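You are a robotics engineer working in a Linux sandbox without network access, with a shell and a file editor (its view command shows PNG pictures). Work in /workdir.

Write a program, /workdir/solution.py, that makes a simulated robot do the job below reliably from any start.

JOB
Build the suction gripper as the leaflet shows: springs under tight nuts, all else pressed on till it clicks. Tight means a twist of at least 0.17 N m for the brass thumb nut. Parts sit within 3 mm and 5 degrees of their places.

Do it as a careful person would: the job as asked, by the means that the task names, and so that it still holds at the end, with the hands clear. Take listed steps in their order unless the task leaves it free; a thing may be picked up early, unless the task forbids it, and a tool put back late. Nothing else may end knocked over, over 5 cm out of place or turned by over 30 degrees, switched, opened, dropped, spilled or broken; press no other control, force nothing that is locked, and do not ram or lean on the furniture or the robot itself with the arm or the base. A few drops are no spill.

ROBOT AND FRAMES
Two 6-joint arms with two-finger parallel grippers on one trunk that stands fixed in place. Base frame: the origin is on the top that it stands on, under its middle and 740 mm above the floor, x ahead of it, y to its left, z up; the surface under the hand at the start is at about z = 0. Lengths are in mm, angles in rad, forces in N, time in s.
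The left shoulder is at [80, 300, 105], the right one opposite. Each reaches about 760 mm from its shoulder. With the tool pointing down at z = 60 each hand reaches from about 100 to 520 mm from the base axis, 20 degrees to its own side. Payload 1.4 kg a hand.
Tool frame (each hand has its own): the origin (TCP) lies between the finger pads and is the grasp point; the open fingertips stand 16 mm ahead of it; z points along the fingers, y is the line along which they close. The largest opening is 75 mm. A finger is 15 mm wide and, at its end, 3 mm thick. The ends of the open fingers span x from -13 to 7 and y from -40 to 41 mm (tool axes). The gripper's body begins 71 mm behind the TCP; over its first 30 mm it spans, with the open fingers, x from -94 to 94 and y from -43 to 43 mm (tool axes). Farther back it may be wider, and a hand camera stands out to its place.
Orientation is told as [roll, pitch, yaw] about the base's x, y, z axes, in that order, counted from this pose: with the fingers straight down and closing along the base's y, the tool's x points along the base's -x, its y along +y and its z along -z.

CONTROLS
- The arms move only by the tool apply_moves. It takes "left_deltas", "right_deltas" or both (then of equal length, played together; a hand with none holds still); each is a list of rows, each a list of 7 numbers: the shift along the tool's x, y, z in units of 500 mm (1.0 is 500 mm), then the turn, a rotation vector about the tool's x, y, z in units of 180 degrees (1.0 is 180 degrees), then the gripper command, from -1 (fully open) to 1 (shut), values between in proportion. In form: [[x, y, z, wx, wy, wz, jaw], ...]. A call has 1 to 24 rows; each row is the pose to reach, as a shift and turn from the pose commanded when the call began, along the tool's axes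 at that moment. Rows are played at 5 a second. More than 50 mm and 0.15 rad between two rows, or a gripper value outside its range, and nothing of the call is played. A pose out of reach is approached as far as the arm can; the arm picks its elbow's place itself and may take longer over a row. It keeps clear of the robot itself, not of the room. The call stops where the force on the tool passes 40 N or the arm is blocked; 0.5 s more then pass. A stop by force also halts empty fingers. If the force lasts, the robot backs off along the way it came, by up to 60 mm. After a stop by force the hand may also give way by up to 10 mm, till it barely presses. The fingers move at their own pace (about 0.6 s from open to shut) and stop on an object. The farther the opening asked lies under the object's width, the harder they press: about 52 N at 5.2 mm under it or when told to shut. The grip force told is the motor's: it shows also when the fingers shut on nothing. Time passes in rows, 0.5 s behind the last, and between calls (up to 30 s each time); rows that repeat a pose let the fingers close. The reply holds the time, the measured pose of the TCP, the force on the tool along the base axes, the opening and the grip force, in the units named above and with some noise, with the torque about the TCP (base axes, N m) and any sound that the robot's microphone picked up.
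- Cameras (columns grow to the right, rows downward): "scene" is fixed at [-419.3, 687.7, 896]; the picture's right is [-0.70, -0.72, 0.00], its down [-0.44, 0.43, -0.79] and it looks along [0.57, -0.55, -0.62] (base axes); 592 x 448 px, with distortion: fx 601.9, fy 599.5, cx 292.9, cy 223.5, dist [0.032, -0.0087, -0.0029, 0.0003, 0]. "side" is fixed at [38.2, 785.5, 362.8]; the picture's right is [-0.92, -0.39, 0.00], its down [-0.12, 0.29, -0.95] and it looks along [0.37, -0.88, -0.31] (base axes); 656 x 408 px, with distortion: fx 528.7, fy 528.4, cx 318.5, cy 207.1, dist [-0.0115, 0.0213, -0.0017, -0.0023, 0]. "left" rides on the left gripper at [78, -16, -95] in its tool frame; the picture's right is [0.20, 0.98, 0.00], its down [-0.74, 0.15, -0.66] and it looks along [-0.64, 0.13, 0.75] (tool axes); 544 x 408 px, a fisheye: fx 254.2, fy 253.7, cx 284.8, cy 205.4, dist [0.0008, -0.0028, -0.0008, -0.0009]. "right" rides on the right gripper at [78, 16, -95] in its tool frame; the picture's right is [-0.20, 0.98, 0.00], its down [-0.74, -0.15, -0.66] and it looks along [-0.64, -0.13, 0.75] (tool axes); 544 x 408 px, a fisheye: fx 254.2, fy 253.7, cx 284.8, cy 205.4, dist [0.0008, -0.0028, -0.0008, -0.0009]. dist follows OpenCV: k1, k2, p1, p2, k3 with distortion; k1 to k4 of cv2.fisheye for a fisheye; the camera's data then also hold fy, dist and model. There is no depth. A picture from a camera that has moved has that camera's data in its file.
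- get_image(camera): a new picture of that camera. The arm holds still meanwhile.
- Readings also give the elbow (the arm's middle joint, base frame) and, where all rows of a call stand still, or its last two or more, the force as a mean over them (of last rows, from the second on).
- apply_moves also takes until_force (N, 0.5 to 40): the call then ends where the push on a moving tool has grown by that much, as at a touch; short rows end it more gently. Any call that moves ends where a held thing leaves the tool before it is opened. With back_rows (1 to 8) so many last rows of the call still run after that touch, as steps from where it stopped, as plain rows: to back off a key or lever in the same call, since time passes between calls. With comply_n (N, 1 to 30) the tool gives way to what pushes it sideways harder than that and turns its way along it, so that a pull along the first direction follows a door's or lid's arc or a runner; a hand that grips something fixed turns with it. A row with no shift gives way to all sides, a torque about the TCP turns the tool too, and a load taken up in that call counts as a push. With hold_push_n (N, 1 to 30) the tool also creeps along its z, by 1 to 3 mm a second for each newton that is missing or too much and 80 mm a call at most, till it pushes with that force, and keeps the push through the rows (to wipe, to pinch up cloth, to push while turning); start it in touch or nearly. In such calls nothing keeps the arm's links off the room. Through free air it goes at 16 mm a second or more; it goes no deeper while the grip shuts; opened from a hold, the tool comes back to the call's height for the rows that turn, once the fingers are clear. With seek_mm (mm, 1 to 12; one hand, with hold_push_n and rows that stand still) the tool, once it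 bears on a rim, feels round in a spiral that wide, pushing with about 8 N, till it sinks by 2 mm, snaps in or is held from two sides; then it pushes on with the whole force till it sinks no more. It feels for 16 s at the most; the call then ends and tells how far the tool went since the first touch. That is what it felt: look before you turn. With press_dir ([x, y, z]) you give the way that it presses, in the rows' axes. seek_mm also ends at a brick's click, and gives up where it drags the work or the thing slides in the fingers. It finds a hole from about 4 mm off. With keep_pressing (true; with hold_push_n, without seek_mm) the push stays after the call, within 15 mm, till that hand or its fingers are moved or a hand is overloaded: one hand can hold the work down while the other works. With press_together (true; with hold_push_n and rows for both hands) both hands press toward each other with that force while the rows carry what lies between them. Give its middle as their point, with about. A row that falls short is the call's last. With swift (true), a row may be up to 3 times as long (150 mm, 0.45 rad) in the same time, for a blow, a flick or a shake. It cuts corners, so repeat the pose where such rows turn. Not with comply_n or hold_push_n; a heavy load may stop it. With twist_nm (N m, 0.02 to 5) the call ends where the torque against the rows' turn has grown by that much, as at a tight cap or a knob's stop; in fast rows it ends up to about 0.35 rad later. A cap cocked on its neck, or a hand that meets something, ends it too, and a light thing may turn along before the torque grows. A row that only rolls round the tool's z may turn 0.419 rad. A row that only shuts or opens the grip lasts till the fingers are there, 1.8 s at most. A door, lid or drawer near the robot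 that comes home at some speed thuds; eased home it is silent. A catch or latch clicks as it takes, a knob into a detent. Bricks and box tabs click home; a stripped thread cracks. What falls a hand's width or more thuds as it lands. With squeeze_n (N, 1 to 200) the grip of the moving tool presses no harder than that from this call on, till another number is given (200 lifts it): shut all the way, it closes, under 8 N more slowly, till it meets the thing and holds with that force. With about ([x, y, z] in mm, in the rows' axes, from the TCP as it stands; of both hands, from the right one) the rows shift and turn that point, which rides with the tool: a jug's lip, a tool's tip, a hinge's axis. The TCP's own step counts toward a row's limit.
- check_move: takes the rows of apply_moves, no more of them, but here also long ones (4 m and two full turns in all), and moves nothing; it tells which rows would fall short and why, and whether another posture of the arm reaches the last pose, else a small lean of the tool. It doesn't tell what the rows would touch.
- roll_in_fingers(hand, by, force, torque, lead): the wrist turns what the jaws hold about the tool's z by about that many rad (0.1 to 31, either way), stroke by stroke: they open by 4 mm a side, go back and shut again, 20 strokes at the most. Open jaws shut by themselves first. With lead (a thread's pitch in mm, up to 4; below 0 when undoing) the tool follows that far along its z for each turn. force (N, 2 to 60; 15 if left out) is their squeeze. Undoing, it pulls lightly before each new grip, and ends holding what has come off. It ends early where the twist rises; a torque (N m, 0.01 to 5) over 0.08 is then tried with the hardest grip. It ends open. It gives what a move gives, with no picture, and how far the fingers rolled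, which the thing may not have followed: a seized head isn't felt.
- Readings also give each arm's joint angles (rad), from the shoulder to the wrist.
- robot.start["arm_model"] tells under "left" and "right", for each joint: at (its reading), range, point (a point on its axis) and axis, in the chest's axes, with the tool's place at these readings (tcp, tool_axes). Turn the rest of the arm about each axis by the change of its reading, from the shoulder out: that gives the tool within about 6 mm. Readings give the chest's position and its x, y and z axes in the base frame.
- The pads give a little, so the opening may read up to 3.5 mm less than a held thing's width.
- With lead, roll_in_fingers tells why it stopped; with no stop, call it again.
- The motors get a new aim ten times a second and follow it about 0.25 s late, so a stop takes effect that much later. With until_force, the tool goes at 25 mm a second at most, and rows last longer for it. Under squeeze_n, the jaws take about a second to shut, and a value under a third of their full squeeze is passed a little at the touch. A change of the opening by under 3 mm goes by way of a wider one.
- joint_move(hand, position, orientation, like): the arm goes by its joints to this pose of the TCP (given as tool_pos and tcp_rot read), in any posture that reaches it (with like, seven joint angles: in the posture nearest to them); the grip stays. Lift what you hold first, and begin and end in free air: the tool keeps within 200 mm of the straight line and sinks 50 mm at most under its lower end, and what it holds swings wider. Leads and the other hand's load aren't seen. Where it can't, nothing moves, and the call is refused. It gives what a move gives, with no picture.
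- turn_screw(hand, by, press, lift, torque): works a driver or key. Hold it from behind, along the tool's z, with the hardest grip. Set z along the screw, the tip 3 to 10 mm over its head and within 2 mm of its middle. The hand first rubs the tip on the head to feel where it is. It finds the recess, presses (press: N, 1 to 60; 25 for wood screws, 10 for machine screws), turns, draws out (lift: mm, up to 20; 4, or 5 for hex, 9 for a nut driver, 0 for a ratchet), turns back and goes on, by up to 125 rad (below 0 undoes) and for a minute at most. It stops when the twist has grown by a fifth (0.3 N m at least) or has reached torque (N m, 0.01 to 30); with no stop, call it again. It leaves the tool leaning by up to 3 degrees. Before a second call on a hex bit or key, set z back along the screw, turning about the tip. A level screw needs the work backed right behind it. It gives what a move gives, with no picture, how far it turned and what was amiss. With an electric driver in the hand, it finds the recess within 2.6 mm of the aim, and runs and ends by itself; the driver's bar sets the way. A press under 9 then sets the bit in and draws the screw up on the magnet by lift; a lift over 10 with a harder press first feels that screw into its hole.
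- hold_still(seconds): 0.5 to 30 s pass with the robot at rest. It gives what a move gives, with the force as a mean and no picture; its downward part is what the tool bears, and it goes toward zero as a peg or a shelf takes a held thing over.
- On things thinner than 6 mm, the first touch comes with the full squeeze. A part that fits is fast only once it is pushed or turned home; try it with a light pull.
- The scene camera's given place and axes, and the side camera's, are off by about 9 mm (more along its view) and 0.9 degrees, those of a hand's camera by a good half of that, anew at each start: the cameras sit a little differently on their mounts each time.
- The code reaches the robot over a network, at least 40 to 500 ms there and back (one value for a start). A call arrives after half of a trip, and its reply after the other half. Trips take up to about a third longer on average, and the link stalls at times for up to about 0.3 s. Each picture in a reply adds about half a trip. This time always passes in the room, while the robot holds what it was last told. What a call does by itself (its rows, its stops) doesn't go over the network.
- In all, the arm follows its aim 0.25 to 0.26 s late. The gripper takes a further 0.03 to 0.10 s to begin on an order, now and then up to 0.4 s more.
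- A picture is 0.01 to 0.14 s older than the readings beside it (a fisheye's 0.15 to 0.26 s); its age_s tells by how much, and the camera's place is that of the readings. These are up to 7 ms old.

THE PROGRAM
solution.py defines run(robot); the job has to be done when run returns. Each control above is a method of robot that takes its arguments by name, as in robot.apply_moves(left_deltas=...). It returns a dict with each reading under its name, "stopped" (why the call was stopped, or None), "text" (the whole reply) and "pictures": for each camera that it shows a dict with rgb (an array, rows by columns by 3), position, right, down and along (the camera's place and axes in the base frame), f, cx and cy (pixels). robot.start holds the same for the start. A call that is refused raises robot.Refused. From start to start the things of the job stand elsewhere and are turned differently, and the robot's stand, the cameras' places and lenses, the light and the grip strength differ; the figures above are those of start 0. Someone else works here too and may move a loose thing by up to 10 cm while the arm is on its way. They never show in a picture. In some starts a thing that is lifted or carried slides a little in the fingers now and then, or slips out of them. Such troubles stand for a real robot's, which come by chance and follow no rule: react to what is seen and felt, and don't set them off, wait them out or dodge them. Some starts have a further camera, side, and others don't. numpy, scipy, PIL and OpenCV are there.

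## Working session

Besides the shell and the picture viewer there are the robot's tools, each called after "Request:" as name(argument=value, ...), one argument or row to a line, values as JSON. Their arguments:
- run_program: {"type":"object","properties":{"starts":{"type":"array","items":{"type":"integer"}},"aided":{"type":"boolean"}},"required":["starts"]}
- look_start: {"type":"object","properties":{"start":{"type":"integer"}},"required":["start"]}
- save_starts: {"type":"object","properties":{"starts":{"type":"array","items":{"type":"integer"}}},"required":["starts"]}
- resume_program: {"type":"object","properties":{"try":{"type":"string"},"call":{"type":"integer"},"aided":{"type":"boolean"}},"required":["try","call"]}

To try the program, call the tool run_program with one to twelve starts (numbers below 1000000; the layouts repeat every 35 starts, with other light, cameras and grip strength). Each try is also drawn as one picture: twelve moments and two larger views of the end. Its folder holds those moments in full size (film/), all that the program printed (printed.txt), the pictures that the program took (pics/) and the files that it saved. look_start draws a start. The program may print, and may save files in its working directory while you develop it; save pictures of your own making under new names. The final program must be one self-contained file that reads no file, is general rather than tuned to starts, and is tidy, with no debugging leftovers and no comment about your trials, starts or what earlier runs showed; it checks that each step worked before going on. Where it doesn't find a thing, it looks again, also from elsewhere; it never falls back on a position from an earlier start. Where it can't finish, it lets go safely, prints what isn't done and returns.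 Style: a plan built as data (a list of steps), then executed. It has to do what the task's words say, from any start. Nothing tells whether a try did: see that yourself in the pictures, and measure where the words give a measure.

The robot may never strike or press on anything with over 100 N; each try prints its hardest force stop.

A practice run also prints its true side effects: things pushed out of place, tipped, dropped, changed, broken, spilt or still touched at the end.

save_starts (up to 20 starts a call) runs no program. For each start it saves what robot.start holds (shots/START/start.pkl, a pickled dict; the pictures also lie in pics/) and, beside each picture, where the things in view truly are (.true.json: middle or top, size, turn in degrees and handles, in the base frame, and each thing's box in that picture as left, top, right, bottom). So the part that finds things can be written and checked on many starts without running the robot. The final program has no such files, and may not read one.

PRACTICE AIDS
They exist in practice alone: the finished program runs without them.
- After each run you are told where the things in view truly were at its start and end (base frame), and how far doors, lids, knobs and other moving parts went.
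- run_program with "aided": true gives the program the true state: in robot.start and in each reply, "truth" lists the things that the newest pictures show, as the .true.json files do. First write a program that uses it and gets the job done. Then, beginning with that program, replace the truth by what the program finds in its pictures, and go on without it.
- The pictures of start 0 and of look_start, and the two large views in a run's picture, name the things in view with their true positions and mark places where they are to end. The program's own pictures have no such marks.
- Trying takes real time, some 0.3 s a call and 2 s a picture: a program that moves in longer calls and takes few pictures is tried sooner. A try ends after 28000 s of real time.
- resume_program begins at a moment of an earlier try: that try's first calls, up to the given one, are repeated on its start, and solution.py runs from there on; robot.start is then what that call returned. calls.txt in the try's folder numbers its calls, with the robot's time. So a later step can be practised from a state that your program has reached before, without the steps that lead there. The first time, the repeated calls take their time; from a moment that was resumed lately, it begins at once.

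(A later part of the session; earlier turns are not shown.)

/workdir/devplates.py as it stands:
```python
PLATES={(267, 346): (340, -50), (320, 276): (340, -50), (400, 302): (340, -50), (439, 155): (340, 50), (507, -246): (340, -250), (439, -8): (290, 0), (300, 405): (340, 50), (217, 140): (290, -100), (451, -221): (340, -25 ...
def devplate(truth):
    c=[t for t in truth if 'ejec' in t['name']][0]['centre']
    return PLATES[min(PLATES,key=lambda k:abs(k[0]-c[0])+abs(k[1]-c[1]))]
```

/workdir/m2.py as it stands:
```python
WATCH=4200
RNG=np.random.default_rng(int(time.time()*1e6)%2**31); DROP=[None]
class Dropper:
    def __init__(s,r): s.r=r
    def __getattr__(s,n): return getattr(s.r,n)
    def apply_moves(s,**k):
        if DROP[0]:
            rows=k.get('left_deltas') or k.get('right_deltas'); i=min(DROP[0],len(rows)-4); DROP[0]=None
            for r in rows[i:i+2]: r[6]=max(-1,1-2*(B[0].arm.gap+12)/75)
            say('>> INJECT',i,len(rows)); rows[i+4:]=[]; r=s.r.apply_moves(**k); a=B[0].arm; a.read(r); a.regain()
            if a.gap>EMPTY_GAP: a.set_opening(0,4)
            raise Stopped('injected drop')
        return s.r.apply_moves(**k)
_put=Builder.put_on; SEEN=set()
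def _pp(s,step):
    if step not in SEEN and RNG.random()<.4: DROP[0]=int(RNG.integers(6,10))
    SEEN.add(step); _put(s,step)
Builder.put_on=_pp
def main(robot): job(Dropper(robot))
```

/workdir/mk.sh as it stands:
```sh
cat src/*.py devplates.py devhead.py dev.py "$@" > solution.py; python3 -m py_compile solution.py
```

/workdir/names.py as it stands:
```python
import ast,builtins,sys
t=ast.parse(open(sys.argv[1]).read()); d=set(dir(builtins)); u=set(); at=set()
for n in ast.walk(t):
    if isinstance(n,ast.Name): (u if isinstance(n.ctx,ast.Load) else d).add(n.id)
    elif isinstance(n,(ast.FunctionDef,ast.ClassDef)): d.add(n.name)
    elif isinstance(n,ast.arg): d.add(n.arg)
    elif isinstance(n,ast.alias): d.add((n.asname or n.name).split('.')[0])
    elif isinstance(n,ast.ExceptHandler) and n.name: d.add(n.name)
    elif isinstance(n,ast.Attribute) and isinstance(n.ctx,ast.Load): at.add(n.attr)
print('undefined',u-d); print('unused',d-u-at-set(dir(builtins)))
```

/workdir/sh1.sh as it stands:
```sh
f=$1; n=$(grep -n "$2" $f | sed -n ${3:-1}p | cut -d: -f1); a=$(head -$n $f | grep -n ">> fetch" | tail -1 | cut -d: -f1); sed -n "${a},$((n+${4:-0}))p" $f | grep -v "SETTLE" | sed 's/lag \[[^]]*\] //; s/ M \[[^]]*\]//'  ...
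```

```bash
cd /workdir && sed -e 's/RNG.random()<.4:/RNG.random()<(.85 if step.kind is CUP else .5 if step.kind in (EJECTOR,PROBE) else .2):/' m2.py > m4.py && sh mk.sh m4.py && python3 names.py solution.py; tail -7 solution.py
```

```text
undefined set()
unused {'__str__', '_', '__getattr__'}
        return s.r.apply_moves(**k)
_put=Builder.put_on; SEEN=set()
def _pp(s,step):
    if step not in SEEN and RNG.random()<(.85 if step.kind is CUP else .5 if step.kind in (EJECTOR,PROBE) else .2): DROP[0]=int(RNG.integers(6,10))
    SEEN.add(step); _put(s,step)
Builder.put_on=_pp
def main(robot): job(Dropper(robot))
```

Request:
run_program(
  starts=[192,2,4,5,7,8,9,13,25,31,32,34],
  aided=true,
)

```text
start 192: the program ran to its end; ended at 2380 s after 1100 calls; force stops 0; side effects: none; picture: runs/036_start192/film.png
truly, at the start (base frame, mm): spring middle [251.0, 64.0, 13.0], turned 44.0 degrees; spring middle [433.0, -30.0, 13.0], turned 142.0 degrees; spring middle [302.0, 84.0, 13.0], turned 38.0 degrees; spring middle [233.0, 17.0, 13.0], turned -145.0 degrees; vacuum ejector middle [447.0, 21.0, 16.0], turned 26.0 degrees; silencer middle [138.0, 187.0, 13.0], turned -117.0 degrees; box probe middle [383.0, -246.0, 26.0], turned -144.0 degrees; blanking cap middle [495.0, -537.0, 9.0], turned -44.0 degrees; blanking cap middle [224.0, -461.0, 9.0], turned -28.0 degrees; brass thumb nut middle [473.0, -149.0, 8.0], turned 26.0 degrees; suction cup middle [498.0, -39.0, 19.0], turned 86.0 degrees; brass thumb nut middle [430.0, 169.0, 8.0], turned -63.0 degrees; suction cup middle [542.0, -335.0, 19.0], turned 65.0 degrees; brass thumb nut middle [339.0, 34.0, 8.0], turned -107.0 degrees; suction cup middle [466.0, -385.0, 19.0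], turned 18.0 degrees; brass thumb nut middle [487.0, 187.0, 8.0], turned -111.0 degrees
truly, at the end (base frame, mm): spring middle [295.0, -184.0, 63.0], turned 18.0 degrees; spring middle [295.0, -15.0, 63.0], turned -173.0 degrees; spring middle [384.0, -15.0, 63.0], turned 35.0 degrees; spring middle [385.0, -186.0, 63.0], turned 169.0 degrees; vacuum ejector middle [340.0, -76.0, 66.0], turned -90.0 degrees; silencer middle [340.0, -76.0, 87.0], turned -125.0 degrees; box probe middle [340.0, -138.0, 76.0], turned 126.0 degrees; blanking cap middle [390.0, -100.0, 59.0], turned 17.0 degrees; blanking cap middle [290.0, -100.0, 59.0], turned 54.0 degrees; brass thumb nut middle [385.0, -185.0, 84.0], turned 19.0 degrees; suction cup middle [385.0, -185.0, 113.0], turned -157.0 degrees; brass thumb nut middle [385.0, -15.0, 84.0], turned -107.0 degrees; suction cup middle [295.0, -185.0, 113.0], turned 3.0 degrees; brass thumb nut middle [295.0, -185.0, 84.0], turned 34.0 degrees; suction cup middle [295.0, -15.0, 113.0], turned 81.0 degrees; brass thumb nut middle [295.0, -15.0, 84.0], turned -168.0 degrees
Trying again, as injected drop.
Trying again, as the box probe has shifted in the fingers.
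Trying again, as injected drop.
Trying again, as injected drop.
Trying again, as injected drop.
Trying again, as injected drop.
Trying again, as injected drop.
Trying again, as the right arm was stopped: stopped in row 11 (right hand): the held thing left the tool; the commanded pose is now the measured one.
Trying again, as injected drop.
The gripper is built.

start 2: the program ran to its end; ended at 1940 s after 888 calls; force stops 0; side effects: none; picture: runs/036_start2/film.png
truly, at the start (base frame, mm): spring middle [410.0, 406.0, 13.0], turned -8.0 degrees; spring middle [393.0, 109.0, 13.0], turned 73.0 degrees; spring middle [330.0, 165.0, 13.0], turned 88.0 degrees; spring middle [328.0, 229.0, 13.0], turned -128.0 degrees; vacuum ejector middle [400.0, 302.0, 16.0], turned -56.0 degrees; silencer middle [196.0, 284.0, 13.0], turned -19.0 degrees; box probe middle [492.0, -41.0, 26.0], turned 23.0 degrees; blanking cap middle [508.0, -295.0, 9.0], turned -149.0 degrees; blanking cap middle [284.0, -366.0, 9.0], turned 89.0 degrees; brass thumb nut middle [422.0, 180.0, 8.0], turned -92.0 degrees; suction cup middle [325.0, -287.0, 19.0], turned 148.0 degrees; brass thumb nut middle [308.0, 109.0, 8.0], turned 40.0 degrees; suction cup middle [514.0, -503.0, 19.0], turned -139.0 degrees; brass thumb nut middle [486.0, 65.0, 8.0], turned 76.0 degrees; suction cup middle [430.0, -183.0, 19.0], turned -171.0 degrees; brass thumb nut middle [576.0, 247.0, 8.0], turned -36.0 degrees
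truly, at the end (base frame, mm): spring middle [295.0, 35.0, 63.0], turned -55.0 degrees; spring middle [295.0, -135.0, 63.0], turned 41.0 degrees; spring middle [384.0, -135.0, 63.0], turned 54.0 degrees; spring middle [384.0, 35.0, 63.0], turned -152.0 degrees; vacuum ejector middle [340.0, -26.0, 66.0], turned -90.0 degrees; silencer middle [340.0, -26.0, 87.0], turned -95.0 degrees; box probe middle [340.0, -88.0, 76.0], turned 29.0 degrees; blanking cap middle [290.0, -50.0, 59.0], turned -108.0 degrees; blanking cap middle [390.0, -50.0, 59.0], turned 143.0 degrees; brass thumb nut middle [295.0, 35.0, 84.0], turned -142.0 degrees; suction cup middle [295.0, 35.0, 113.0], turned -160.0 degrees; brass thumb nut middle [295.0, -135.0, 84.0], turned -5.0 degrees; suction cup middle [295.0, -135.0, 113.0], turned -175.0 degrees; brass thumb nut middle [385.0, -135.0, 84.0], turned 13.0 degrees; suction cup middle [385.0, -135.0, 113.0], turned 155.0 degrees; brass thumb nut middle [385.0, 35.0, 84.0], turned -87.0 degrees
Trying again, as injected drop.
Trying again, as the blanking cap is no longer where it was.
Trying again, as injected drop.
Trying again, as injected drop.
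Trying again, as injected drop.
Trying again, as injected drop.
Trying again, as injected drop.
Trying again, as injected drop.
The gripper is built.

start 4: the program ran to its end; ended at 3413 s after 1681 calls; force stops 0; side effects: none; picture: runs/036_start4/film.png
truly, at the start (base frame, mm): spring middle [252.0, 121.0, 13.0], turned 144.0 degrees; spring middle [413.0, 140.0, 13.0], turned 112.0 degrees; spring middle [185.0, 71.0, 13.0], turned -165.0 degrees; spring middle [478.0, -132.0, 13.0], turned -5.0 degrees; vacuum ejector middle [507.0, -246.0, 16.0], turned 55.0 degrees; silencer middle [446.0, -170.0, 13.0], turned -158.0 degrees; box probe middle [237.0, -648.0, 26.0], turned 161.0 degrees; blanking cap middle [401.0, -721.0, 9.0], turned -109.0 degrees; blanking cap middle [319.0, -594.0, 9.0], turned 81.0 degrees; brass thumb nut middle [248.0, -154.0, 8.0], turned 14.0 degrees; suction cup middle [480.0, -524.0, 19.0], turned -123.0 degrees; brass thumb nut middle [386.0, -115.0, 8.0], turned -38.0 degrees; suction cup middle [155.0, -521.0, 19.0], turned 85.0 degrees; brass thumb nut middle [416.0, -35.0, 8.0], turned -123.0 degrees; suction cup middle [407.0, -572.0, 19.0], turned 79.0 degrees; brass thumb nut middle [462.0, 35.0, 8.0], turned 19.0 degrees
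truly, at the end (base frame, mm): spring middle [385.0, -165.0, 63.0], turned 75.0 degrees; spring middle [295.0, -164.0, 63.0], turned 83.0 degrees; spring middle [384.0, -335.0, 63.0], turned 117.0 degrees; spring middle [295.0, -336.0, 63.0], turned -23.0 degrees; vacuum ejector middle [340.0, -226.0, 66.0], turned 90.0 degrees; silencer middle [340.0, -226.0, 87.0], turned 112.0 degrees; box probe middle [340.0, -288.0, 76.0], turned -171.0 degrees; blanking cap middle [390.0, -250.0, 59.0], turned -7.0 degrees; blanking cap middle [290.0, -250.0, 59.0], turned 158.0 degrees; brass thumb nut middle [22.0, -158.0, 8.0], turned 165.0 degrees; suction cup middle [480.0, -524.0, 19.0], turned -123.0 degrees; brass thumb nut middle [295.0, -335.0, 84.0], turned -125.0 degrees; suction cup middle [155.0, -521.0, 19.0], turned 85.0 degrees; brass thumb nut middle [385.0, -165.0, 84.0], turned 29.0 degrees; suction cup middle [407.0, -572.0, 19.0], turned 79.0 degrees; brass thumb nut middle [385.0, -335.0, 84.0], turned -41.0 degrees
Trying again, as the right arm was stopped: stopped in row 18 (right hand): the held thing left the tool; the commanded pose is now the measured one.
Trying again, as the right arm was stopped: stopped in row 17 (right hand): the held thing left the tool; the commanded pose is now the measured one.
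Trying again, as the blanking cap has shifted in the fingers.
Trying again, as the silencer does not show between the fingers.
Trying again, as the silencer has come off.
Trying again, as injected drop.
Trying again, as injected drop.
Trying again, as injected drop.
Trying again, as the right arm was stopped: stopped in row 13 (right hand): the held thing left the tool; the commanded pose is now the measured one.
Trying again, as the nut is not on its stud.
Giving up, as no brass thumb nut was found.
Not done: the brass thumb nut at (-45, 85) on the plate.
Not done: the suction cup at (-45, 85) on the plate.
Not done: the suction cup at (45, 85) on the plate.
Not done: the suction cup at (-45, -85) on the plate.
Not done: the suction cup at (45, -85) on the plate.

start 5: the program ran to its end; ended at 1628 s after 749 calls; force stops 0; side effects: none; picture: runs/036_start5/film.png
truly, at the start (base frame, mm): spring middle [191.0, 90.0, 13.0], turned -33.0 degrees; spring middle [192.0, 448.0, 13.0], turned 89.0 degrees; spring middle [168.0, 18.0, 13.0], turned 90.0 degrees; spring middle [309.0, 248.0, 13.0], turned 93.0 degrees; vacuum ejector middle [439.0, -8.0, 16.0], turned -44.0 degrees; silencer middle [417.0, 251.0, 13.0], turned 31.0 degrees; box probe middle [328.0, -175.0, 26.0], turned 76.0 degrees; blanking cap middle [291.0, -487.0, 9.0], turned -166.0 degrees; blanking cap middle [218.0, -354.0, 9.0], turned 127.0 degrees; brass thumb nut middle [363.0, 214.0, 8.0], turned 100.0 degrees; suction cup middle [421.0, -107.0, 19.0], turned -173.0 degrees; brass thumb nut middle [372.0, 103.0, 8.0], turned -119.0 degrees; suction cup middle [241.0, -129.0, 19.0], turned -42.0 degrees; brass thumb nut middle [305.0, -125.0, 8.0],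 turned -171.0 degrees; suction cup middle [310.0, -389.0, 19.0], turned -48.0 degrees; brass thumb nut middle [492.0, 169.0, 8.0], turned 81.0 degrees
truly, at the end (base frame, mm): spring middle [335.0, 85.0, 63.0], turned 91.0 degrees; spring middle [245.0, 85.0, 63.0], turned -16.0 degrees; spring middle [244.0, -85.0, 63.0], turned 45.0 degrees; spring middle [334.0, -85.0, 63.0], turned 37.0 degrees; vacuum ejector middle [290.0, 24.0, 66.0], turned -90.0 degrees; silencer middle [290.0, 24.0, 87.0], turned -12.0 degrees; box probe middle [290.0, -38.0, 76.0], turned 101.0 degrees; blanking cap middle [340.0, 0.0, 59.0], turned -80.0 degrees; blanking cap middle [240.0, 0.0, 59.0], turned -132.0 degrees; brass thumb nut middle [245.0, -85.0, 84.0], turned 34.0 degrees; suction cup middle [335.0, 85.0, 113.0], turned -146.0 degrees; brass thumb nut middle [245.0, 85.0, 84.0], turned 46.0 degrees; suction cup middle [245.0, -85.0, 113.0], turned -81.0 degrees; brass thumb nut middle [335.0, 85.0, 84.0], turned -170.0 degrees; suction cup middle [245.0, 85.0, 113.0], turned 37.0 degrees; brass thumb nut middle [335.0, -85.0, 84.0], turned 31.0 degrees
Trying again, as the box probe has come off.
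Trying again, as the spring is no longer where it was.
Trying again, as injected drop.
Trying again, as injected drop.
Trying again, as injected drop.
Trying again, as injected drop.
Trying again, as injected drop.
The gripper is built.

start 7: the program ran to its end; ended at 3108 s after 964 calls; force stops 0; side effects: none; picture: runs/036_start7/film.png
truly, at the start (base frame, mm): spring middle [106.0, -62.0, 13.0], turned -23.0 degrees; spring middle [491.0, 203.0, 13.0], turned -133.0 degrees; spring middle [298.0, 289.0, 13.0], turned 159.0 degrees; spring middle [513.0, 128.0, 13.0], turned -77.0 degrees; vacuum ejector middle [217.0, 140.0, 16.0], turned 2.0 degrees; silencer middle [344.0, 156.0, 13.0], turned 86.0 degrees; box probe middle [274.0, -279.0, 26.0], turned -116.0 degrees; blanking cap middle [393.0, -402.0, 9.0], turned 40.0 degrees; blanking cap middle [424.0, -340.0, 9.0], turned 93.0 degrees; brass thumb nut middle [425.0, -125.0, 8.0], turned 102.0 degrees; suction cup middle [92.0, -133.0, 19.0], turned 64.0 degrees; brass thumb nut middle [452.0, 61.0, 8.0], turned 28.0 degrees; suction cup middle [163.0, -61.0, 19.0], turned -65.0 degrees; brass thumb nut middle [271.0, 66.0, 8.0], turned 177.0 degrees; suction cup middle [140.0, -413.0, 19.0], turned 148.0 degrees; brass thumb nut middle [283.0, 355.0, 8.0], turned -64.0 degrees
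truly, at the end (base frame, mm): spring middle [245.0, -185.0, 63.0], turned -49.0 degrees; spring middle [245.0, -14.0, 63.0], turned -112.0 degrees; spring middle [335.0, -184.0, 63.0], turned -3.0 degrees; spring middle [335.0, -15.0, 63.0], turned -37.0 degrees; vacuum ejector middle [290.0, -76.0, 66.0], turned -89.0 degrees; silencer middle [290.0, -76.0, 87.0], turned 55.0 degrees; box probe middle [290.0, -138.0, 76.0], turned -86.0 degrees; blanking cap middle [340.0, -100.0, 59.0], turned 93.0 degrees; blanking cap middle [240.0, -100.0, 59.0], turned 148.0 degrees; brass thumb nut middle [335.0, -186.0, 84.0], turned -135.0 degrees; suction cup middle [92.0, -133.0, 19.0], turned 64.0 degrees; brass thumb nut middle [452.0, 61.0, 8.0], turned 28.0 degrees; suction cup middle [163.0, -61.0, 19.0], turned -65.0 degrees; brass thumb nut middle [245.0, -185.0, 84.0], turned 134.0 degrees; suction cup middle [140.0, -413.0, 19.0], turned 148.0 degrees; brass thumb nut middle [283.0, 355.0, 8.0], turned -64.0 degrees
Trying again, as injected drop.
Trying again, as injected drop.
Trying again, as injected drop.
Trying again, as the right arm was stopped: stopped in row 24 (right hand): the held thing left the tool; the commanded pose is now the measured one.
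Trying again, as the nut did not come tight.
Trying again, as the nut did not come tight.
Trying again, as the nut did not come tight.
Trying again, as the nut did not come tight.
Trying again, as the nut did not come tight.
Trying again, as the nut did not come tight.
Trying again, as the nut did not come tight.
Trying again, as the nut did not come tight.
Trying again, as the nut did not come tight.
Trying again, as the nut did not come tight.
Giving up, as the brass thumb nut at (45, -85) on the plate would not go on.
Not done: the brass thumb nut at (45, -85) on the plate.
Not done: the brass thumb nut at (-45, 85) on the plate.
Not done: the brass thumb nut at (45, 85) on the plate.
Not done: the suction cup at (45, 85) on the plate.
Not done: the suction cup at (-45, 85) on the plate.
Not done: the suction cup at (45, -85) on the plate.
Not done: the suction cup at (-45, -85) on the plate.

start 8: the program ran to its end; ended at 1254 s after 502 calls; force stops 0; side effects: none; picture: runs/036_start8/film.png
truly, at the start (base frame, mm): spring middle [523.0, 68.0, 13.0], turned -116.0 degrees; spring middle [242.0, -239.0, 13.0], turned 28.0 degrees; spring middle [489.0, -75.0, 13.0], turned -83.0 degrees; spring middle [291.0, 36.0, 13.0], turned 172.0 degrees; vacuum ejector middle [451.0, -221.0, 16.0], turned -172.0 degrees; silencer middle [561.0, -20.0, 13.0], turned -12.0 degrees; box probe middle [457.0, -697.0, 26.0], turned -163.0 degrees; blanking cap middle [514.0, -117.0, 9.0], turned 175.0 degrees; blanking cap middle [415.0, -615.0, 9.0], turned -89.0 degrees; brass thumb nut middle [345.0, -114.0, 8.0], turned -48.0 degrees; suction cup middle [313.0, -410.0, 19.0], turned 155.0 degrees; brass thumb nut middle [420.0, -400.0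, 8.0], turned 22.0 degrees; suction cup middle [272.0, -104.0, 19.0], turned 80.0 degrees; brass thumb nut middle [436.0, -104.0, 8.0], turned 133.0 degrees; suction cup middle [160.0, -439.0, 19.0], turned 139.0 degrees; brass thumb nut middle [434.0, 163.0, 8.0], turned 73.0 degrees
truly, at the end (base frame, mm): spring middle [523.0, 68.0, 13.0], turned -116.0 degrees; spring middle [242.0, -239.0, 13.0], turned 28.0 degrees; spring middle [489.0, -75.0, 13.0], turned -83.0 degrees; spring middle [291.0, 36.0, 13.0], turned 172.0 degrees; vacuum ejector middle [340.0, -226.0, 66.0], turned -90.0 degrees; silencer middle [340.0, -226.0, 87.0], turned -26.0 degrees; box probe middle [535.0, -813.0, 11.0], turned -148.0 degrees; blanking cap middle [390.0, -250.0, 59.0], turned 159.0 degrees; blanking cap middle [290.0, -250.0, 59.0], turned -13.0 degrees; brass thumb nut middle [345.0, -114.0, 8.0], turned -48.0 degrees; suction cup middle [313.0, -410.0, 19.0], turned 155.0 degrees; brass thumb nut middle [420.0, -400.0, 8.0], turned 22.0 degrees; suction cup middle [272.0, -104.0, 19.0], turned 80.0 degrees; brass thumb nut middle [436.0, -104.0, 8.0], turned 133.0 degrees; suction cup middle [160.0, -439.0, 19.0], turned 139.0 degrees; brass thumb nut middle [434.0, 163.0, 8.0], turned 73.0 degrees
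Trying again, as injected drop.
Trying again, as injected drop.
Trying again, as no box probe within reach.
Trying again, as no box probe within reach.
Trying again, as no box probe within reach.
Trying again, as no box probe within reach.
Trying again, as no box probe within reach.
Trying again, as no box probe within reach.
Trying again, as no box probe within reach.
Trying again, as no box probe within reach.
Trying again, as no box probe within reach.
Trying again, as no box probe within reach.
Trying again, as no box probe within reach.
Trying again, as no box probe within reach.
Trying again, as no box probe within reach.
Giving up, as the box probe at (0, -38) on the plate would not go on.
Not done: the box probe at (0, -38) on the plate.
Not done: the spring at (-45, -85) on the plate.
Not done: the spring at (45, -85) on the plate.
Not done: the spring at (-45, 85) on the plate.
Not done: the spring at (45, 85) on the plate.
Not done: the brass thumb nut at (-45, -85) on the plate.
Not done: the brass thumb nut at (45, -85) on the plate.
Not done: the brass thumb nut at (-45, 85) on the plate.
Not done: the brass thumb nut at (45, 85) on the plate.
Not done: the suction cup at (45, 85) on the plate.
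Not done: the suction cup at (-45, 85) on the plate.
Not done: the suction cup at (45, -85) on the plate.
Not done: the suction cup at (-45, -85) on the plate.

start 9: the program ran to its end; ended at 1793 s after 839 calls; force stops 0; side effects: none; picture: runs/036_start9/film.png
truly, at the start (base frame, mm): spring middle [436.0, 309.0, 13.0], turned -169.0 degrees; spring middle [528.0, 340.0, 13.0], turned 18.0 degrees; spring middle [207.0, 20.0, 13.0], turned -145.0 degrees; spring middle [481.0, 355.0, 13.0], turned 18.0 degrees; vacuum ejector middle [185.0, 418.0, 16.0], turned -123.0 degrees; silencer middle [182.0, 225.0, 13.0], turned -138.0 degrees; box probe middle [292.0, -276.0, 26.0], turned -78.0 degrees; blanking cap middle [426.0, -113.0, 9.0], turned 162.0 degrees; blanking cap middle [467.0, -179.0, 9.0], turned 11.0 degrees; brass thumb nut middle [413.0, 198.0, 8.0], turned -27.0 degrees; suction cup middle [355.0, -96.0, 19.0], turned 164.0 degrees; brass thumb nut middle [474.0, 85.0, 8.0], turned -18.0 degrees; suction cup middle [445.0, -53.0, 19.0], turned -137.0 degrees; brass thumb nut middle [361.0, 385.0, 8.0], turned -179.0 degrees; suction cup middle [531.0, -37.0, 19.0], turned 157.0 degrees; brass thumb nut middle [249.0, 235.0, 8.0], turned -19.0 degrees
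truly, at the end (base frame, mm): spring middle [295.0, -35.0, 63.0], turned 124.0 degrees; spring middle [294.0, 135.0, 63.0], turned -24.0 degrees; spring middle [385.0, -35.0, 63.0], turned -172.0 degrees; spring middle [386.0, 135.0, 63.0], turned -18.0 degrees; vacuum ejector middle [340.0, 74.0, 66.0], turned 90.0 degrees; silencer middle [340.0, 74.0, 87.0], turned 180.0 degrees; box probe middle [340.0, 12.0, 76.0], turned -35.0 degrees; blanking cap middle [390.0, 50.0, 59.0], turned -177.0 degrees; blanking cap middle [290.0, 50.0, 59.0], turned 51.0 degrees; brass thumb nut middle [295.0, 135.0, 84.0], turned -49.0 degrees; suction cup middle [295.0, -35.0, 113.0], turned 132.0 degrees; brass thumb nut middle [385.0, 135.0, 84.0], turned -43.0 degrees; suction cup middle [385.0, 135.0, 113.0], turned -166.0 degrees; brass thumb nut middle [385.0, -35.0, 84.0], turned 93.0 degrees; suction cup middle [385.0, -35.0, 113.0], turned -117.0 degrees; brass thumb nut middle [295.0, -35.0, 84.0], turned -88.0 degrees
Trying again, as the vacuum ejector is no longer where it was.
Trying again, as injected drop.
Trying again, as injected drop.
Trying again, as injected drop.
Trying again, as injected drop.
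Trying again, as the suction cup is no longer where it was.
The gripper is built.

start 13: the program ran to its end; ended at 2220 s after 952 calls; force stops 0; side effects: none; picture: runs/036_start13/film.png
truly, at the start (base frame, mm): spring middle [418.0, -76.0, 13.0], turned -54.0 degrees; spring middle [325.0, 244.0, 13.0], turned -139.0 degrees; spring middle [133.0, 76.0, 13.0], turned -47.0 degrees; spring middle [197.0, 212.0, 13.0], turned 112.0 degrees; vacuum ejector middle [419.0, 7.0, 16.0], turned 169.0 degrees; silencer middle [477.0, 171.0, 13.0], turned 143.0 degrees; box probe middle [343.0, 129.0, 26.0], turned -180.0 degrees; blanking cap middle [396.0, -144.0, 9.0], turned 52.0 degrees; blanking cap middle [124.0, -215.0, 9.0], turned 52.0 degrees; brass thumb nut middle [449.0, 312.0, 8.0], turned -60.0 degrees; suction cup middle [354.0, -447.0, 19.0], turned -5.0 degrees; brass thumb nut middle [256.0, 155.0, 8.0], turned 101.0 degrees; suction cup middle [350.0, -214.0, 19.0], turned 114.0 degrees; brass thumb nut middle [429.0, 138.0, 8.0], turned -100.0 degrees; suction cup middle [467.0, -174.0, 19.0], turned 103.0 degrees; brass thumb nut middle [311.0, 315.0, 8.0], turned -126.0 degrees
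truly, at the end (base frame, mm): spring middle [245.0, -134.0, 63.0], turned -23.0 degrees; spring middle [335.0, 35.0, 63.0], turned -172.0 degrees; spring middle [335.0, -135.0, 63.0], turned -95.0 degrees; spring middle [245.0, 34.0, 63.0], turned 38.0 degrees; vacuum ejector middle [290.0, -26.0, 66.0], turned 90.0 degrees; silencer middle [290.0, -26.0, 87.0], turned 94.0 degrees; box probe middle [290.0, -88.0, 76.0], turned 154.0 degrees; blanking cap middle [240.0, -50.0, 59.0], turned 128.0 degrees; blanking cap middle [340.0, -50.0, 59.0], turned 155.0 degrees; brass thumb nut middle [335.0, 35.0, 84.0], turned -119.0 degrees; suction cup middle [245.0, -135.0, 113.0], turned 15.0 degrees; brass thumb nut middle [335.0, -135.0, 84.0], turned 48.0 degrees; suction cup middle [335.0, 35.0, 113.0], turned 149.0 degrees; brass thumb nut middle [245.0, -135.0, 84.0], turned -159.0 degrees; suction cup middle [245.0, 36.0, 113.0], turned 148.0 degrees; brass thumb nut middle [245.0, 35.0, 84.0], turned -166.0 degrees
Trying again, as the right arm was stopped: stopped in row 21 (right hand): the held thing left the tool; the commanded pose is now the measured one.
Trying again, as injected drop.
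Trying again, as injected drop.
Trying again, as the nut is not on its stud.
Trying again, as injected drop.
Trying again, as injected drop.
Trying again, as injected drop.
The gripper is built.

start 25: the program ran to its end; ended at 1530 s after 744 calls; force stops 0; side effects: none; picture: runs/036_start25/film.png
truly, at the start (base frame, mm): spring middle [544.0, 88.0, 13.0], turned 6.0 degrees; spring middle [308.0, 219.0, 13.0], turned -56.0 degrees; spring middle [154.0, -82.0, 13.0], turned 40.0 degrees; spring middle [373.0, 213.0, 13.0], turned -49.0 degrees; vacuum ejector middle [203.0, -169.0, 16.0], turned -64.0 degrees; silencer middle [510.0, -85.0, 13.0], turned -2.0 degrees; box probe middle [438.0, -80.0, 26.0], turned 23.0 degrees; blanking cap middle [390.0, -358.0, 9.0], turned 102.0 degrees; blanking cap middle [380.0, -477.0, 9.0], turned 168.0 degrees; brass thumb nut middle [430.0, -253.0, 8.0], turned -35.0 degrees; suction cup middle [234.0, -513.0, 19.0], turned -55.0 degrees; brass thumb nut middle [299.0, 65.0, 8.0], turned -44.0 degrees; suction cup middle [465.0, -183.0, 19.0], turned 165.0 degrees; brass thumb nut middle [461.0, 55.0, 8.0], turned -15.0 degrees; suction cup middle [448.0, -479.0, 19.0], turned -97.0 degrees; brass thumb nut middle [515.0, 39.0, 8.0], turned 147.0 degrees
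truly, at the end (base frame, mm): spring middle [744.0, 47.0, 8.0], turned 129.0 degrees; spring middle [295.0, -235.0, 63.0], turned -104.0 degrees; spring middle [385.0, -235.0, 63.0], turned -116.0 degrees; spring middle [385.0, -64.0, 63.0], turned -84.0 degrees; vacuum ejector middle [340.0, -126.0, 66.0], turned -90.0 degrees; silencer middle [340.0, -126.0, 87.0], turned 5.0 degrees; box probe middle [340.0, -188.0, 76.0], turned 38.0 degrees; blanking cap middle [290.0, -150.0, 59.0], turned 145.0 degrees; blanking cap middle [390.0, -150.0, 59.0], turned -151.0 degrees; brass thumb nut middle [430.0, -253.0, 8.0], turned -35.0 degrees; suction cup middle [234.0, -513.0, 19.0], turned -55.0 degrees; brass thumb nut middle [299.0, 65.0, 8.0], turned -44.0 degrees; suction cup middle [465.0, -183.0, 19.0], turned 165.0 degrees; brass thumb nut middle [461.0, 55.0, 8.0], turned -15.0 degrees; suction cup middle [448.0, -479.0, 19.0], turned -97.0 degrees; brass thumb nut middle [515.0, 39.0, 8.0], turned 147.0 degrees
Trying again, as the silencer is no longer where it was.
Trying again, as injected drop.
Trying again, as injected drop.
Trying again, as the right arm was stopped: a pose was out of reach.
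Trying again, as injected drop.
Giving up, as no spring was found.
Not done: the spring at (-45, 85) on the plate.
Not done: the brass thumb nut at (45, -85) on the plate.
Not done: the brass thumb nut at (-45, -85) on the plate.
Not done: the brass thumb nut at (45, 85) on the plate.
Not done: the brass thumb nut at (-45, 85) on the plate.
Not done: the suction cup at (-45, 85) on the plate.
Not done: the suction cup at (45, 85) on the plate.
Not done: the suction cup at (-45, -85) on the plate.
Not done: the suction cup at (45, -85) on the plate.

start 31: the program ran to its end; ended at 2233 s after 1085 calls; force stops 0; side effects: none; picture: runs/036_start31/film.png
truly, at the start (base frame, mm): spring middle [419.0, 198.0, 13.0], turned -124.0 degrees; spring middle [273.0, 346.0, 13.0], turned 22.0 degrees; spring middle [417.0, 316.0, 13.0], turned 1.0 degrees; spring middle [386.0, 398.0, 13.0], turned 105.0 degrees; vacuum ejector middle [349.0, -29.0, 16.0], turned -152.0 degrees; silencer middle [200.0, 461.0, 13.0], turned -137.0 degrees; box probe middle [392.0, 67.0, 26.0], turned 124.0 degrees; blanking cap middle [403.0, 123.0, 9.0], turned 169.0 degrees; blanking cap middle [256.0, -272.0, 9.0], turned -54.0 degrees; brass thumb nut middle [457.0, 46.0, 8.0], turned 122.0 degrees; suction cup middle [187.0, -59.0, 19.0], turned -115.0 degrees; brass thumb nut middle [372.0, 344.0, 8.0], turned 82.0 degrees; suction cup middle [118.0, -206.0, 19.0], turned 79.0 degrees; brass thumb nut middle [328.0, 460.0, 8.0], turned 174.0 degrees; suction cup middle [442.0, -288.0, 19.0], turned -132.0 degrees; brass thumb nut middle [429.0, 268.0, 8.0], turned 171.0 degrees
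truly, at the end (base frame, mm): spring middle [245.0, 185.0, 63.0], turned -128.0 degrees; spring middle [245.0, 16.0, 63.0], turned -50.0 degrees; spring middle [335.0, 15.0, 63.0], turned -50.0 degrees; spring middle [334.0, 185.0, 63.0], turned 65.0 degrees; vacuum ejector middle [290.0, 124.0, 66.0], turned 90.0 degrees; silencer middle [290.0, 124.0, 87.0], turned 136.0 degrees; box probe middle [290.0, 62.0, 76.0], turned -158.0 degrees; blanking cap middle [240.0, 100.0, 59.0], turned 113.0 degrees; blanking cap middle [340.0, 100.0, 59.0], turned 15.0 degrees; brass thumb nut middle [245.0, 185.0, 84.0], turned 126.0 degrees; suction cup middle [245.0, 185.0, 113.0], turned -76.0 degrees; brass thumb nut middle [335.0, 185.0, 84.0], turned 39.0 degrees; suction cup middle [335.0, 15.0, 113.0], turned 112.0 degrees; brass thumb nut middle [245.0, 15.0, 84.0], turned 67.0 degrees; suction cup middle [245.0, 15.0, 113.0], turned 132.0 degrees; brass thumb nut middle [335.0, 15.0, 84.0], turned 110.0 degrees
Trying again, as the blanking cap has come off.
Trying again, as injected drop.
Trying again, as injected drop.
Trying again, as injected drop.
Trying again, as injected drop.
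Trying again, as injected drop.
Trying again, as injected drop.
The gripper is built.

start 32: the program ran to its end; ended at 2435 s after 1078 calls; force stops 0; side effects: none; picture: runs/036_start32/film.png
truly, at the start (base frame, mm): spring middle [255.0, -229.0, 13.0], turned 140.0 degrees; spring middle [464.0, 68.0, 13.0], turned -6.0 degrees; spring middle [496.0, 202.0, 13.0], turned -138.0 degrees; spring middle [383.0, 80.0, 13.0], turned -115.0 degrees; vacuum ejector middle [508.0, 32.0, 16.0], turned -1.0 degrees; silencer middle [424.0, 142.0, 13.0], turned -176.0 degrees; box probe middle [308.0, -219.0, 26.0], turned -40.0 degrees; blanking cap middle [190.0, -445.0, 9.0], turned -96.0 degrees; blanking cap middle [541.0, -261.0, 9.0], turned 24.0 degrees; brass thumb nut middle [526.0, -166.0, 8.0], turned -64.0 degrees; suction cup middle [461.0, -106.0, 19.0], turned 158.0 degrees; brass thumb nut middle [246.0, 280.0, 8.0], turned 18.0 degrees; suction cup middle [212.0, 8.0, 19.0], turned 78.0 degrees; brass thumb nut middle [402.0, 272.0, 8.0], turned -74.0 degrees; suction cup middle [559.0, -363.0, 19.0], turned -74.0 degrees; brass thumb nut middle [174.0, 207.0, 8.0], turned -32.0 degrees
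truly, at the end (base frame, mm): spring middle [385.0, -135.0, 63.0], turned 151.0 degrees; spring middle [384.0, 35.0, 63.0], turned -16.0 degrees; spring middle [294.0, -135.0, 63.0], turned 172.0 degrees; spring middle [295.0, 35.0, 63.0], turned -153.0 degrees; vacuum ejector middle [340.0, -26.0, 66.0], turned 90.0 degrees; silencer middle [340.0, -26.0, 87.0], turned -147.0 degrees; box probe middle [340.0, -88.0, 76.0], turned -20.0 degrees; blanking cap middle [290.0, -50.0, 59.0], turned 1.0 degrees; blanking cap middle [390.0, -50.0, 59.0], turned 57.0 degrees; brass thumb nut middle [385.0, -135.0, 84.0], turned 2.0 degrees; suction cup middle [386.0, -135.0, 113.0], turned 86.0 degrees; brass thumb nut middle [295.0, 35.0, 84.0], turned -65.0 degrees; suction cup middle [295.0, 35.0, 113.0], turned 92.0 degrees; brass thumb nut middle [385.0, 35.0, 84.0], turned -126.0 degrees; suction cup middle [295.0, -135.0, 113.0], turned 3.0 degrees; brass thumb nut middle [295.0, -135.0, 84.0], turned -85.0 degrees
Trying again, as injected drop.
Trying again, as injected drop.
Trying again, as injected drop.
Trying again, as injected drop.
Trying again, as injected drop.
Trying again, as the suction cup has come off.
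Trying again, as injected drop.
Trying again, as injected drop.
Trying again, as injected drop.
The gripper is built.

start 34: the program ran to its end; ended at 2116 s after 891 calls; force stops 0; side effects: none; picture: runs/036_start34/film.png
truly, at the start (base frame, mm): spring middle [460.0, -97.0, 13.0], turned 144.0 degrees; spring middle [560.0, 80.0, 13.0], turned 178.0 degrees; spring middle [303.0, 30.0, 13.0], turned -169.0 degrees; spring middle [522.0, 128.0, 13.0], turned -106.0 degrees; vacuum ejector middle [467.0, -12.0, 16.0], turned 36.0 degrees; silencer middle [357.0, 30.0, 13.0], turned -73.0 degrees; box probe middle [239.0, -229.0, 26.0], turned 149.0 degrees; blanking cap middle [342.0, -341.0, 9.0], turned 116.0 degrees; blanking cap middle [244.0, -463.0, 9.0], turned 54.0 degrees; brass thumb nut middle [367.0, 125.0, 8.0], turned 52.0 degrees; suction cup middle [392.0, -488.0, 19.0], turned 4.0 degrees; brass thumb nut middle [291.0, 131.0, 8.0], turned 145.0 degrees; suction cup middle [482.0, -214.0, 19.0], turned -153.0 degrees; brass thumb nut middle [186.0, -74.0, 8.0], turned 88.0 degrees; suction cup middle [425.0, -416.0, 19.0], turned 90.0 degrees; brass thumb nut middle [317.0, 204.0, 8.0], turned 91.0 degrees
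truly, at the end (base frame, mm): spring middle [295.0, -235.0, 63.0], turned 109.0 degrees; spring middle [295.0, -65.0, 63.0], turned 132.0 degrees; spring middle [385.0, -235.0, 63.0], turned 123.0 degrees; spring middle [385.0, -65.0, 63.0], turned -134.0 degrees; vacuum ejector middle [340.0, -126.0, 66.0], turned 90.0 degrees; silencer middle [340.0, -126.0, 87.0], turned -89.0 degrees; box probe middle [340.0, -188.0, 76.0], turned 171.0 degrees; blanking cap middle [290.0, -150.0, 59.0], turned 157.0 degrees; blanking cap middle [390.0, -150.0, 59.0], turned 122.0 degrees; brass thumb nut middle [385.0, -65.0, 84.0], turned 19.0 degrees; suction cup middle [385.0, -65.0, 113.0], turned 70.0 degrees; brass thumb nut middle [295.0, -235.0, 84.0], turned 84.0 degrees; suction cup middle [385.0, -235.0, 113.0], turned -129.0 degrees; brass thumb nut middle [385.0, -235.0, 84.0], turned 19.0 degrees; suction cup middle [295.0, -65.0, 113.0], turned 153.0 degrees; brass thumb nut middle [295.0, -65.0, 84.0], turned 39.0 degrees
Trying again, as injected drop.
Trying again, as injected drop.
Trying again, as the spring is no longer where it was.
Trying again, as injected drop.
Trying again, as injected drop.
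Trying again, as injected drop.
Trying again, as injected drop.
Trying again, as injected drop.
The gripper is built.
```

```bash
cd /workdir && cp sol_035.py solution.py; grep -n "report\|found brass\|grip brass\|>> screw\|carry.*brass\|DONE brass" runs/036_start7/out.txt | cut -c1-190 | head -40; sh sh1.sh runs/036_start7/out.txt ">> screw" 2 30 | cut -c1-170 | tail -52 | head -60
```

```text
242:>> report Trying again, as injected drop.
377:>> report Trying again, as injected drop.
463:carry right brass thumb nut [268.7   64.14   0.  ] cost 0.0 lean 0.10 45 [ 243.23 -186.07   76.  ] True
481:grip brass thumb nut [-2.82  0.05 18.67] tilt 0.2 true-est [-0.58 -0.08  0.48] tilt 0 yaw 149.0
496:>> screw 771s cpu 37
585:DONE brass thumb nut at (-45, -85) on the plate {'snap': 5, 'thud': 2}
587:carry right brass thumb nut [ 421.62 -125.92   -0.  ] cost 0.0 lean 0.10 45 [ 333.22 -185.64   76.  ] True
603:>> report Trying again, as injected drop.
630:found brass thumb nut [449.  61.   8.] axis [0. 0. 1.] True true-est [-0.2  -0.29 -0.  ] tilt 0 yaw 28.0
631:found brass thumb nut [282. 354.   8.] axis [0. 0. 1.] True true-est [-3.56  0.39 -0.  ] tilt 0 yaw -64.0
632:found brass thumb nut [ 451. -107.    8.] axis [ 0. -0. -1.] True true-est [0.72 0.52 0.  ] tilt 180 yaw 145.0
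634:carry right brass thumb nut [ 450.91 -106.6    16.  ] cost 14.4 lean 0.70 43 [ 277.14 -472.32   15.  ] False
649:grip brass thumb nut [-6.09 -0.03  6.65] tilt 101.1 true-est [-1.5  -0.82 -3.37] tilt 102 yaw -31.0
665:found brass thumb nut [449.  61.   8.] axis [0. 0. 1.] True true-est [-0.21 -0.32 -0.  ] tilt 0 yaw 28.0
666:found brass thumb nut [282. 354.   8.] axis [0. 0. 1.] True true-est [-3.51  0.38 -0.  ] tilt 0 yaw -64.0
667:found brass thumb nut [ 286. -470.   12.] axis [0.37 0.93 0.  ] True true-est [-1.13  0.76 -0.4 ] tilt 90 yaw -22.0
669:carry right brass thumb nut [ 283.27 -477.     12.4 ] cost 3.4 lean 0.70 43 [ 281.2  -464.07    1.52] False
686:>> report Trying again, as the right arm was stopped: stopped in row 24 (right hand): the held thing left the tool; the commanded pose is now the measured one.
702:found brass thumb nut [449.  61.   8.] axis [0. 0. 1.] True true-est [-0.21 -0.32 -0.  ] tilt 0 yaw 28.0
703:found brass thumb nut [282. 354.   8.] axis [0. 0. 1.] True true-est [-3.51  0.38 -0.  ] tilt 0 yaw -64.0
704:found brass thumb nut [ 341. -407.    8.] axis [0. 0. 1.] True true-est [-0.84  0.84  0.  ] tilt 180 yaw 59.0
706:carry right brass thumb nut [ 340.68 -407.41   -0.  ] cost 0.0 lean 0.10 45 [ 332.91 -185.61   76.  ] True
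721:grip brass thumb nut [-2.23  0.08 22.6 ] tilt 0.1 true-est [ 0.78 -0.12  3.62] tilt 180 yaw 103.0
736:>> screw 1238s cpu 47
782:>> report Trying again, as the nut did not come tight.
785:>> screw 1390s cpu 48
831:>> report Trying again, as the nut did not come tight.
834:>> screw 1537s cpu 49
880:>> report Trying again, as the nut did not come tight.
883:>> screw 1688s cpu 50
929:>> report Trying again, as the nut did not come tight.
932:>> screw 1835s cpu 50
978:>> report Trying again, as the nut did not come tight.
981:>> screw 1980s cpu 51
1027:>> report Trying again, as the nut did not come tight.
1030:>> screw 2337s cpu 52
1076:>> report Trying again, as the nut did not come tight.
1079:>> screw 2470s cpu 53
1125:>> report Trying again, as the nut did not come tight.
1128:>> screw 2614s cpu 54
   set_op5 r 1210.7 p [ 336.  -405.8   19.5] F [0.  0.1 5.6] gap 23.6 33.6  
look 121 pick 0 [-0.  0.  0.]
   follow6 r 1213.7 p [ 334.3 -405.2   47.1] F [ 1.1  0.9 -2. ] gap 23.6 33.1  
>> put_on brass thumb nut at (45, -85) on the plate 1204s cpu 47
   follow20 r 1218.6 p [ 328.5 -184.5  140.1] F [1.7 0.6 1.7] gap 23.6 33.3  
look 122 check_grip 5 [-0.54  1.03  0.56]
grip brass thumb nut [-2.23  0.08 22.6 ] tilt 0.1 true-est [ 0.78 -0.12  3.62] tilt 180 yaw 103.0
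   follow8 r 1222.1 p [ 329.4 -186.   122.5] F [1.5 1.6 0. ] gap 23.6 33.5  
   push15 r 1226.1 p [ 330.4 -185.6  121.9] F [-1.5 -0.5  8.5] gap 23.6 33.4  
push (3, 9, 2.2) from [ 0.69  1.51 24.24] off [ 1.68  1.97 23.62]
   push15 r 1230.1 p [ 330.5 -185.5  121.9] F [1.  1.2 8.7] gap 23.6 33.2  
push (3, 9, 3.5) from [ 1.68  1.97 23.62] off [ 1.84  2.03 23.62]
   follow8 r 1232.7 p [ 328.5 -187.5  122.1] F [1.5 2.4 0.2] gap 23.6 33.2  
   push15 r 1236.7 p [ 328.5 -187.5  114.3] F [0.8 0.  0.5] gap 23.6 33.5  
push (3, 9, 2.2) from [-0.31 -0.08 23.85] off [-0.45 -0.12 15.99]
   push15 r 1240.7 p [ 328.1 -187.8  106.2] F [-0.1  0.3  1. ] gap 23.6 34.2  
push (3, 9, 3.5) from [-0.45 -0.12 15.99] off [-1.   -0.43  7.91]
   follow3 r 1242.3 p [ 328.8 -187.5  103.9] F [ 2.3  1.2 -0.6] gap 23.6 33.5  
   releas1 r 1243.5 p [ 328.7 -187.6  103.9] F [ 0.6  0.3 -1.4] gap 23.6 33.7  
   set_op2 r 1244.9 p [ 328.7 -187.6  103.9] F [-0.5  0.5 -0.4] gap 38.6 0.0  
   follow5 r 1246.9 p [ 328.5 -187.   143.9] F [-1.7 -1.3 -2. ] gap 38.6 0.0  
>> screw 1238s cpu 47
   follow22 r 1252.5 p [ 336.3 -189.2  124.6] F [0.5 0.  0.2] gap 44.7 0.0  
look 123 screw 2 [ 0.37 -0.04 -0.24]
   follow5 r 1255.3 p [ 335.4 -190.1   96.7] F [ 0.  -0.1  1.4] gap 44.7 0.1  
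   follow17 r 1259.7 p [ 331.9 -182.1   96.6] F [-1.5  0.9  1.4] gap 23.5 28.1  
   follow15 r 1263.7 p [ 335.3 -192.8   95.4] F [-2.8 -1.6 -0.3] gap 44.7 0.1  
   follow17 r 1268.2 p [ 331.7 -180.    95.2] F [-2.6  0.9  1.2] gap 23.7 27.0  
   follow15 r 1272.2 p [ 335.9 -192.    94.9] F [-0.5 -0.5 -1. ] gap 44.7 0.2  
   follow17 r 1276.6 p [ 331.6 -180.8   93.4] F [-2.   1.7 -0.6] gap 23.6 34.3  
   follow15 r 1280.6 p [ 335.3 -192.4   95.7] F [-1.8 -0.7 -1. ] gap 44.8 0.0  
   follow17 r 1285.0 p [ 331.7 -180.8   95.8] F [-2.9  1.   1.2] gap 23.7 28.2  
   follow15 r 1289.0 p [ 335.9 -192.2   95.2] F [-2.4 -0.3 -0.6] gap 45.2 0.1  
   follow17 r 1293.4 p [ 331.9 -180.5   95.1] F [-2.1  1.3  0.9] gap 24.3 29.0  
   follow15 r 1297.5 p [ 336.  -191.8   95. ] F [-1.5 -0.8 -1.2] gap 45.3 0.1  
   follow17 r 1301.8 p [ 331.7 -181.1   94.7] F [-2.5  0.8 -0.2] gap 24.1 27.7  
   follow15 r 1305.9 p [ 335.8 -192.    94.4] F [-1.5 -1.4  0. ] gap 45.4 0.1  
   follow17 r 1310.3 p [ 331.7 -180.9   94.4] F [-3.   1.3  0.6] gap 24.3 28.1  
   follow15 r 1314.3 p [ 336.5 -191.9   95.2] F [-1.8 -0.3 -0.4] gap 45.1 0.1  
   follow17 r 1318.7 p [ 331.8 -180.8   94.8] F [-2.7  0.8  0.5] gap 23.7 28.5  
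   follow15 r 1322.7 p [ 336.  -192.5   95.4] F [-1.8 -0.6 -0.9] gap 44.8 0.0  
   follow17 r 1327.1 p [ 331.6 -180.8   95.2] F [-3.   1.4  1.7] gap 23.5 34.0  
   follow15 r 1331.1 p [ 336.1 -192.    94.8] F [-1.5 -0.6 -0.9] gap 44.6 0.2  
   follow17 r 1335.5 p [ 332.1 -180.7   94.8] F [-2.1  0.6  0.7] gap 23.7 28.2  
   follow15 r 1339.5 p [ 335.9 -193.1   95. ] F [-1.2 -1.1 -1.5] gap 44.6 0.0  
   follow17 r 1344.0 p [ 331.8 -179.4   94.7] F [-2.3  1.1  1.8] gap 23.6 28.2  
   follow15 r 1348.0 p [ 335.8 -192.4   94.7] F [-1.8 -0.5 -0.9] gap 44.6 0.2  
   follow17 r 1352.4 p [ 331.8 -180.4   94.3] F [-2.7  1.2  0.1] gap 23.8 27.7  
   follow15 r 1356.4 p [ 335.9 -192.7   94.6] F [-1.6 -1.2 -0.9] gap 44.7 0.1  
   follow17 r 1360.8 p [ 332.1 -180.5   94.7] F [-2.4  1.1  1. ] gap 24.0 27.3  
   follow15 r 1364.8 p [ 336.5 -192.9   94.3] F [-2.4 -0.4 -1.6] gap 45.3 0.1  
   follow17 r 1369.2 p [ 331.5 -180.    94.3] F [-2.2  1.1  1.4] gap 24.1 28.3  
```

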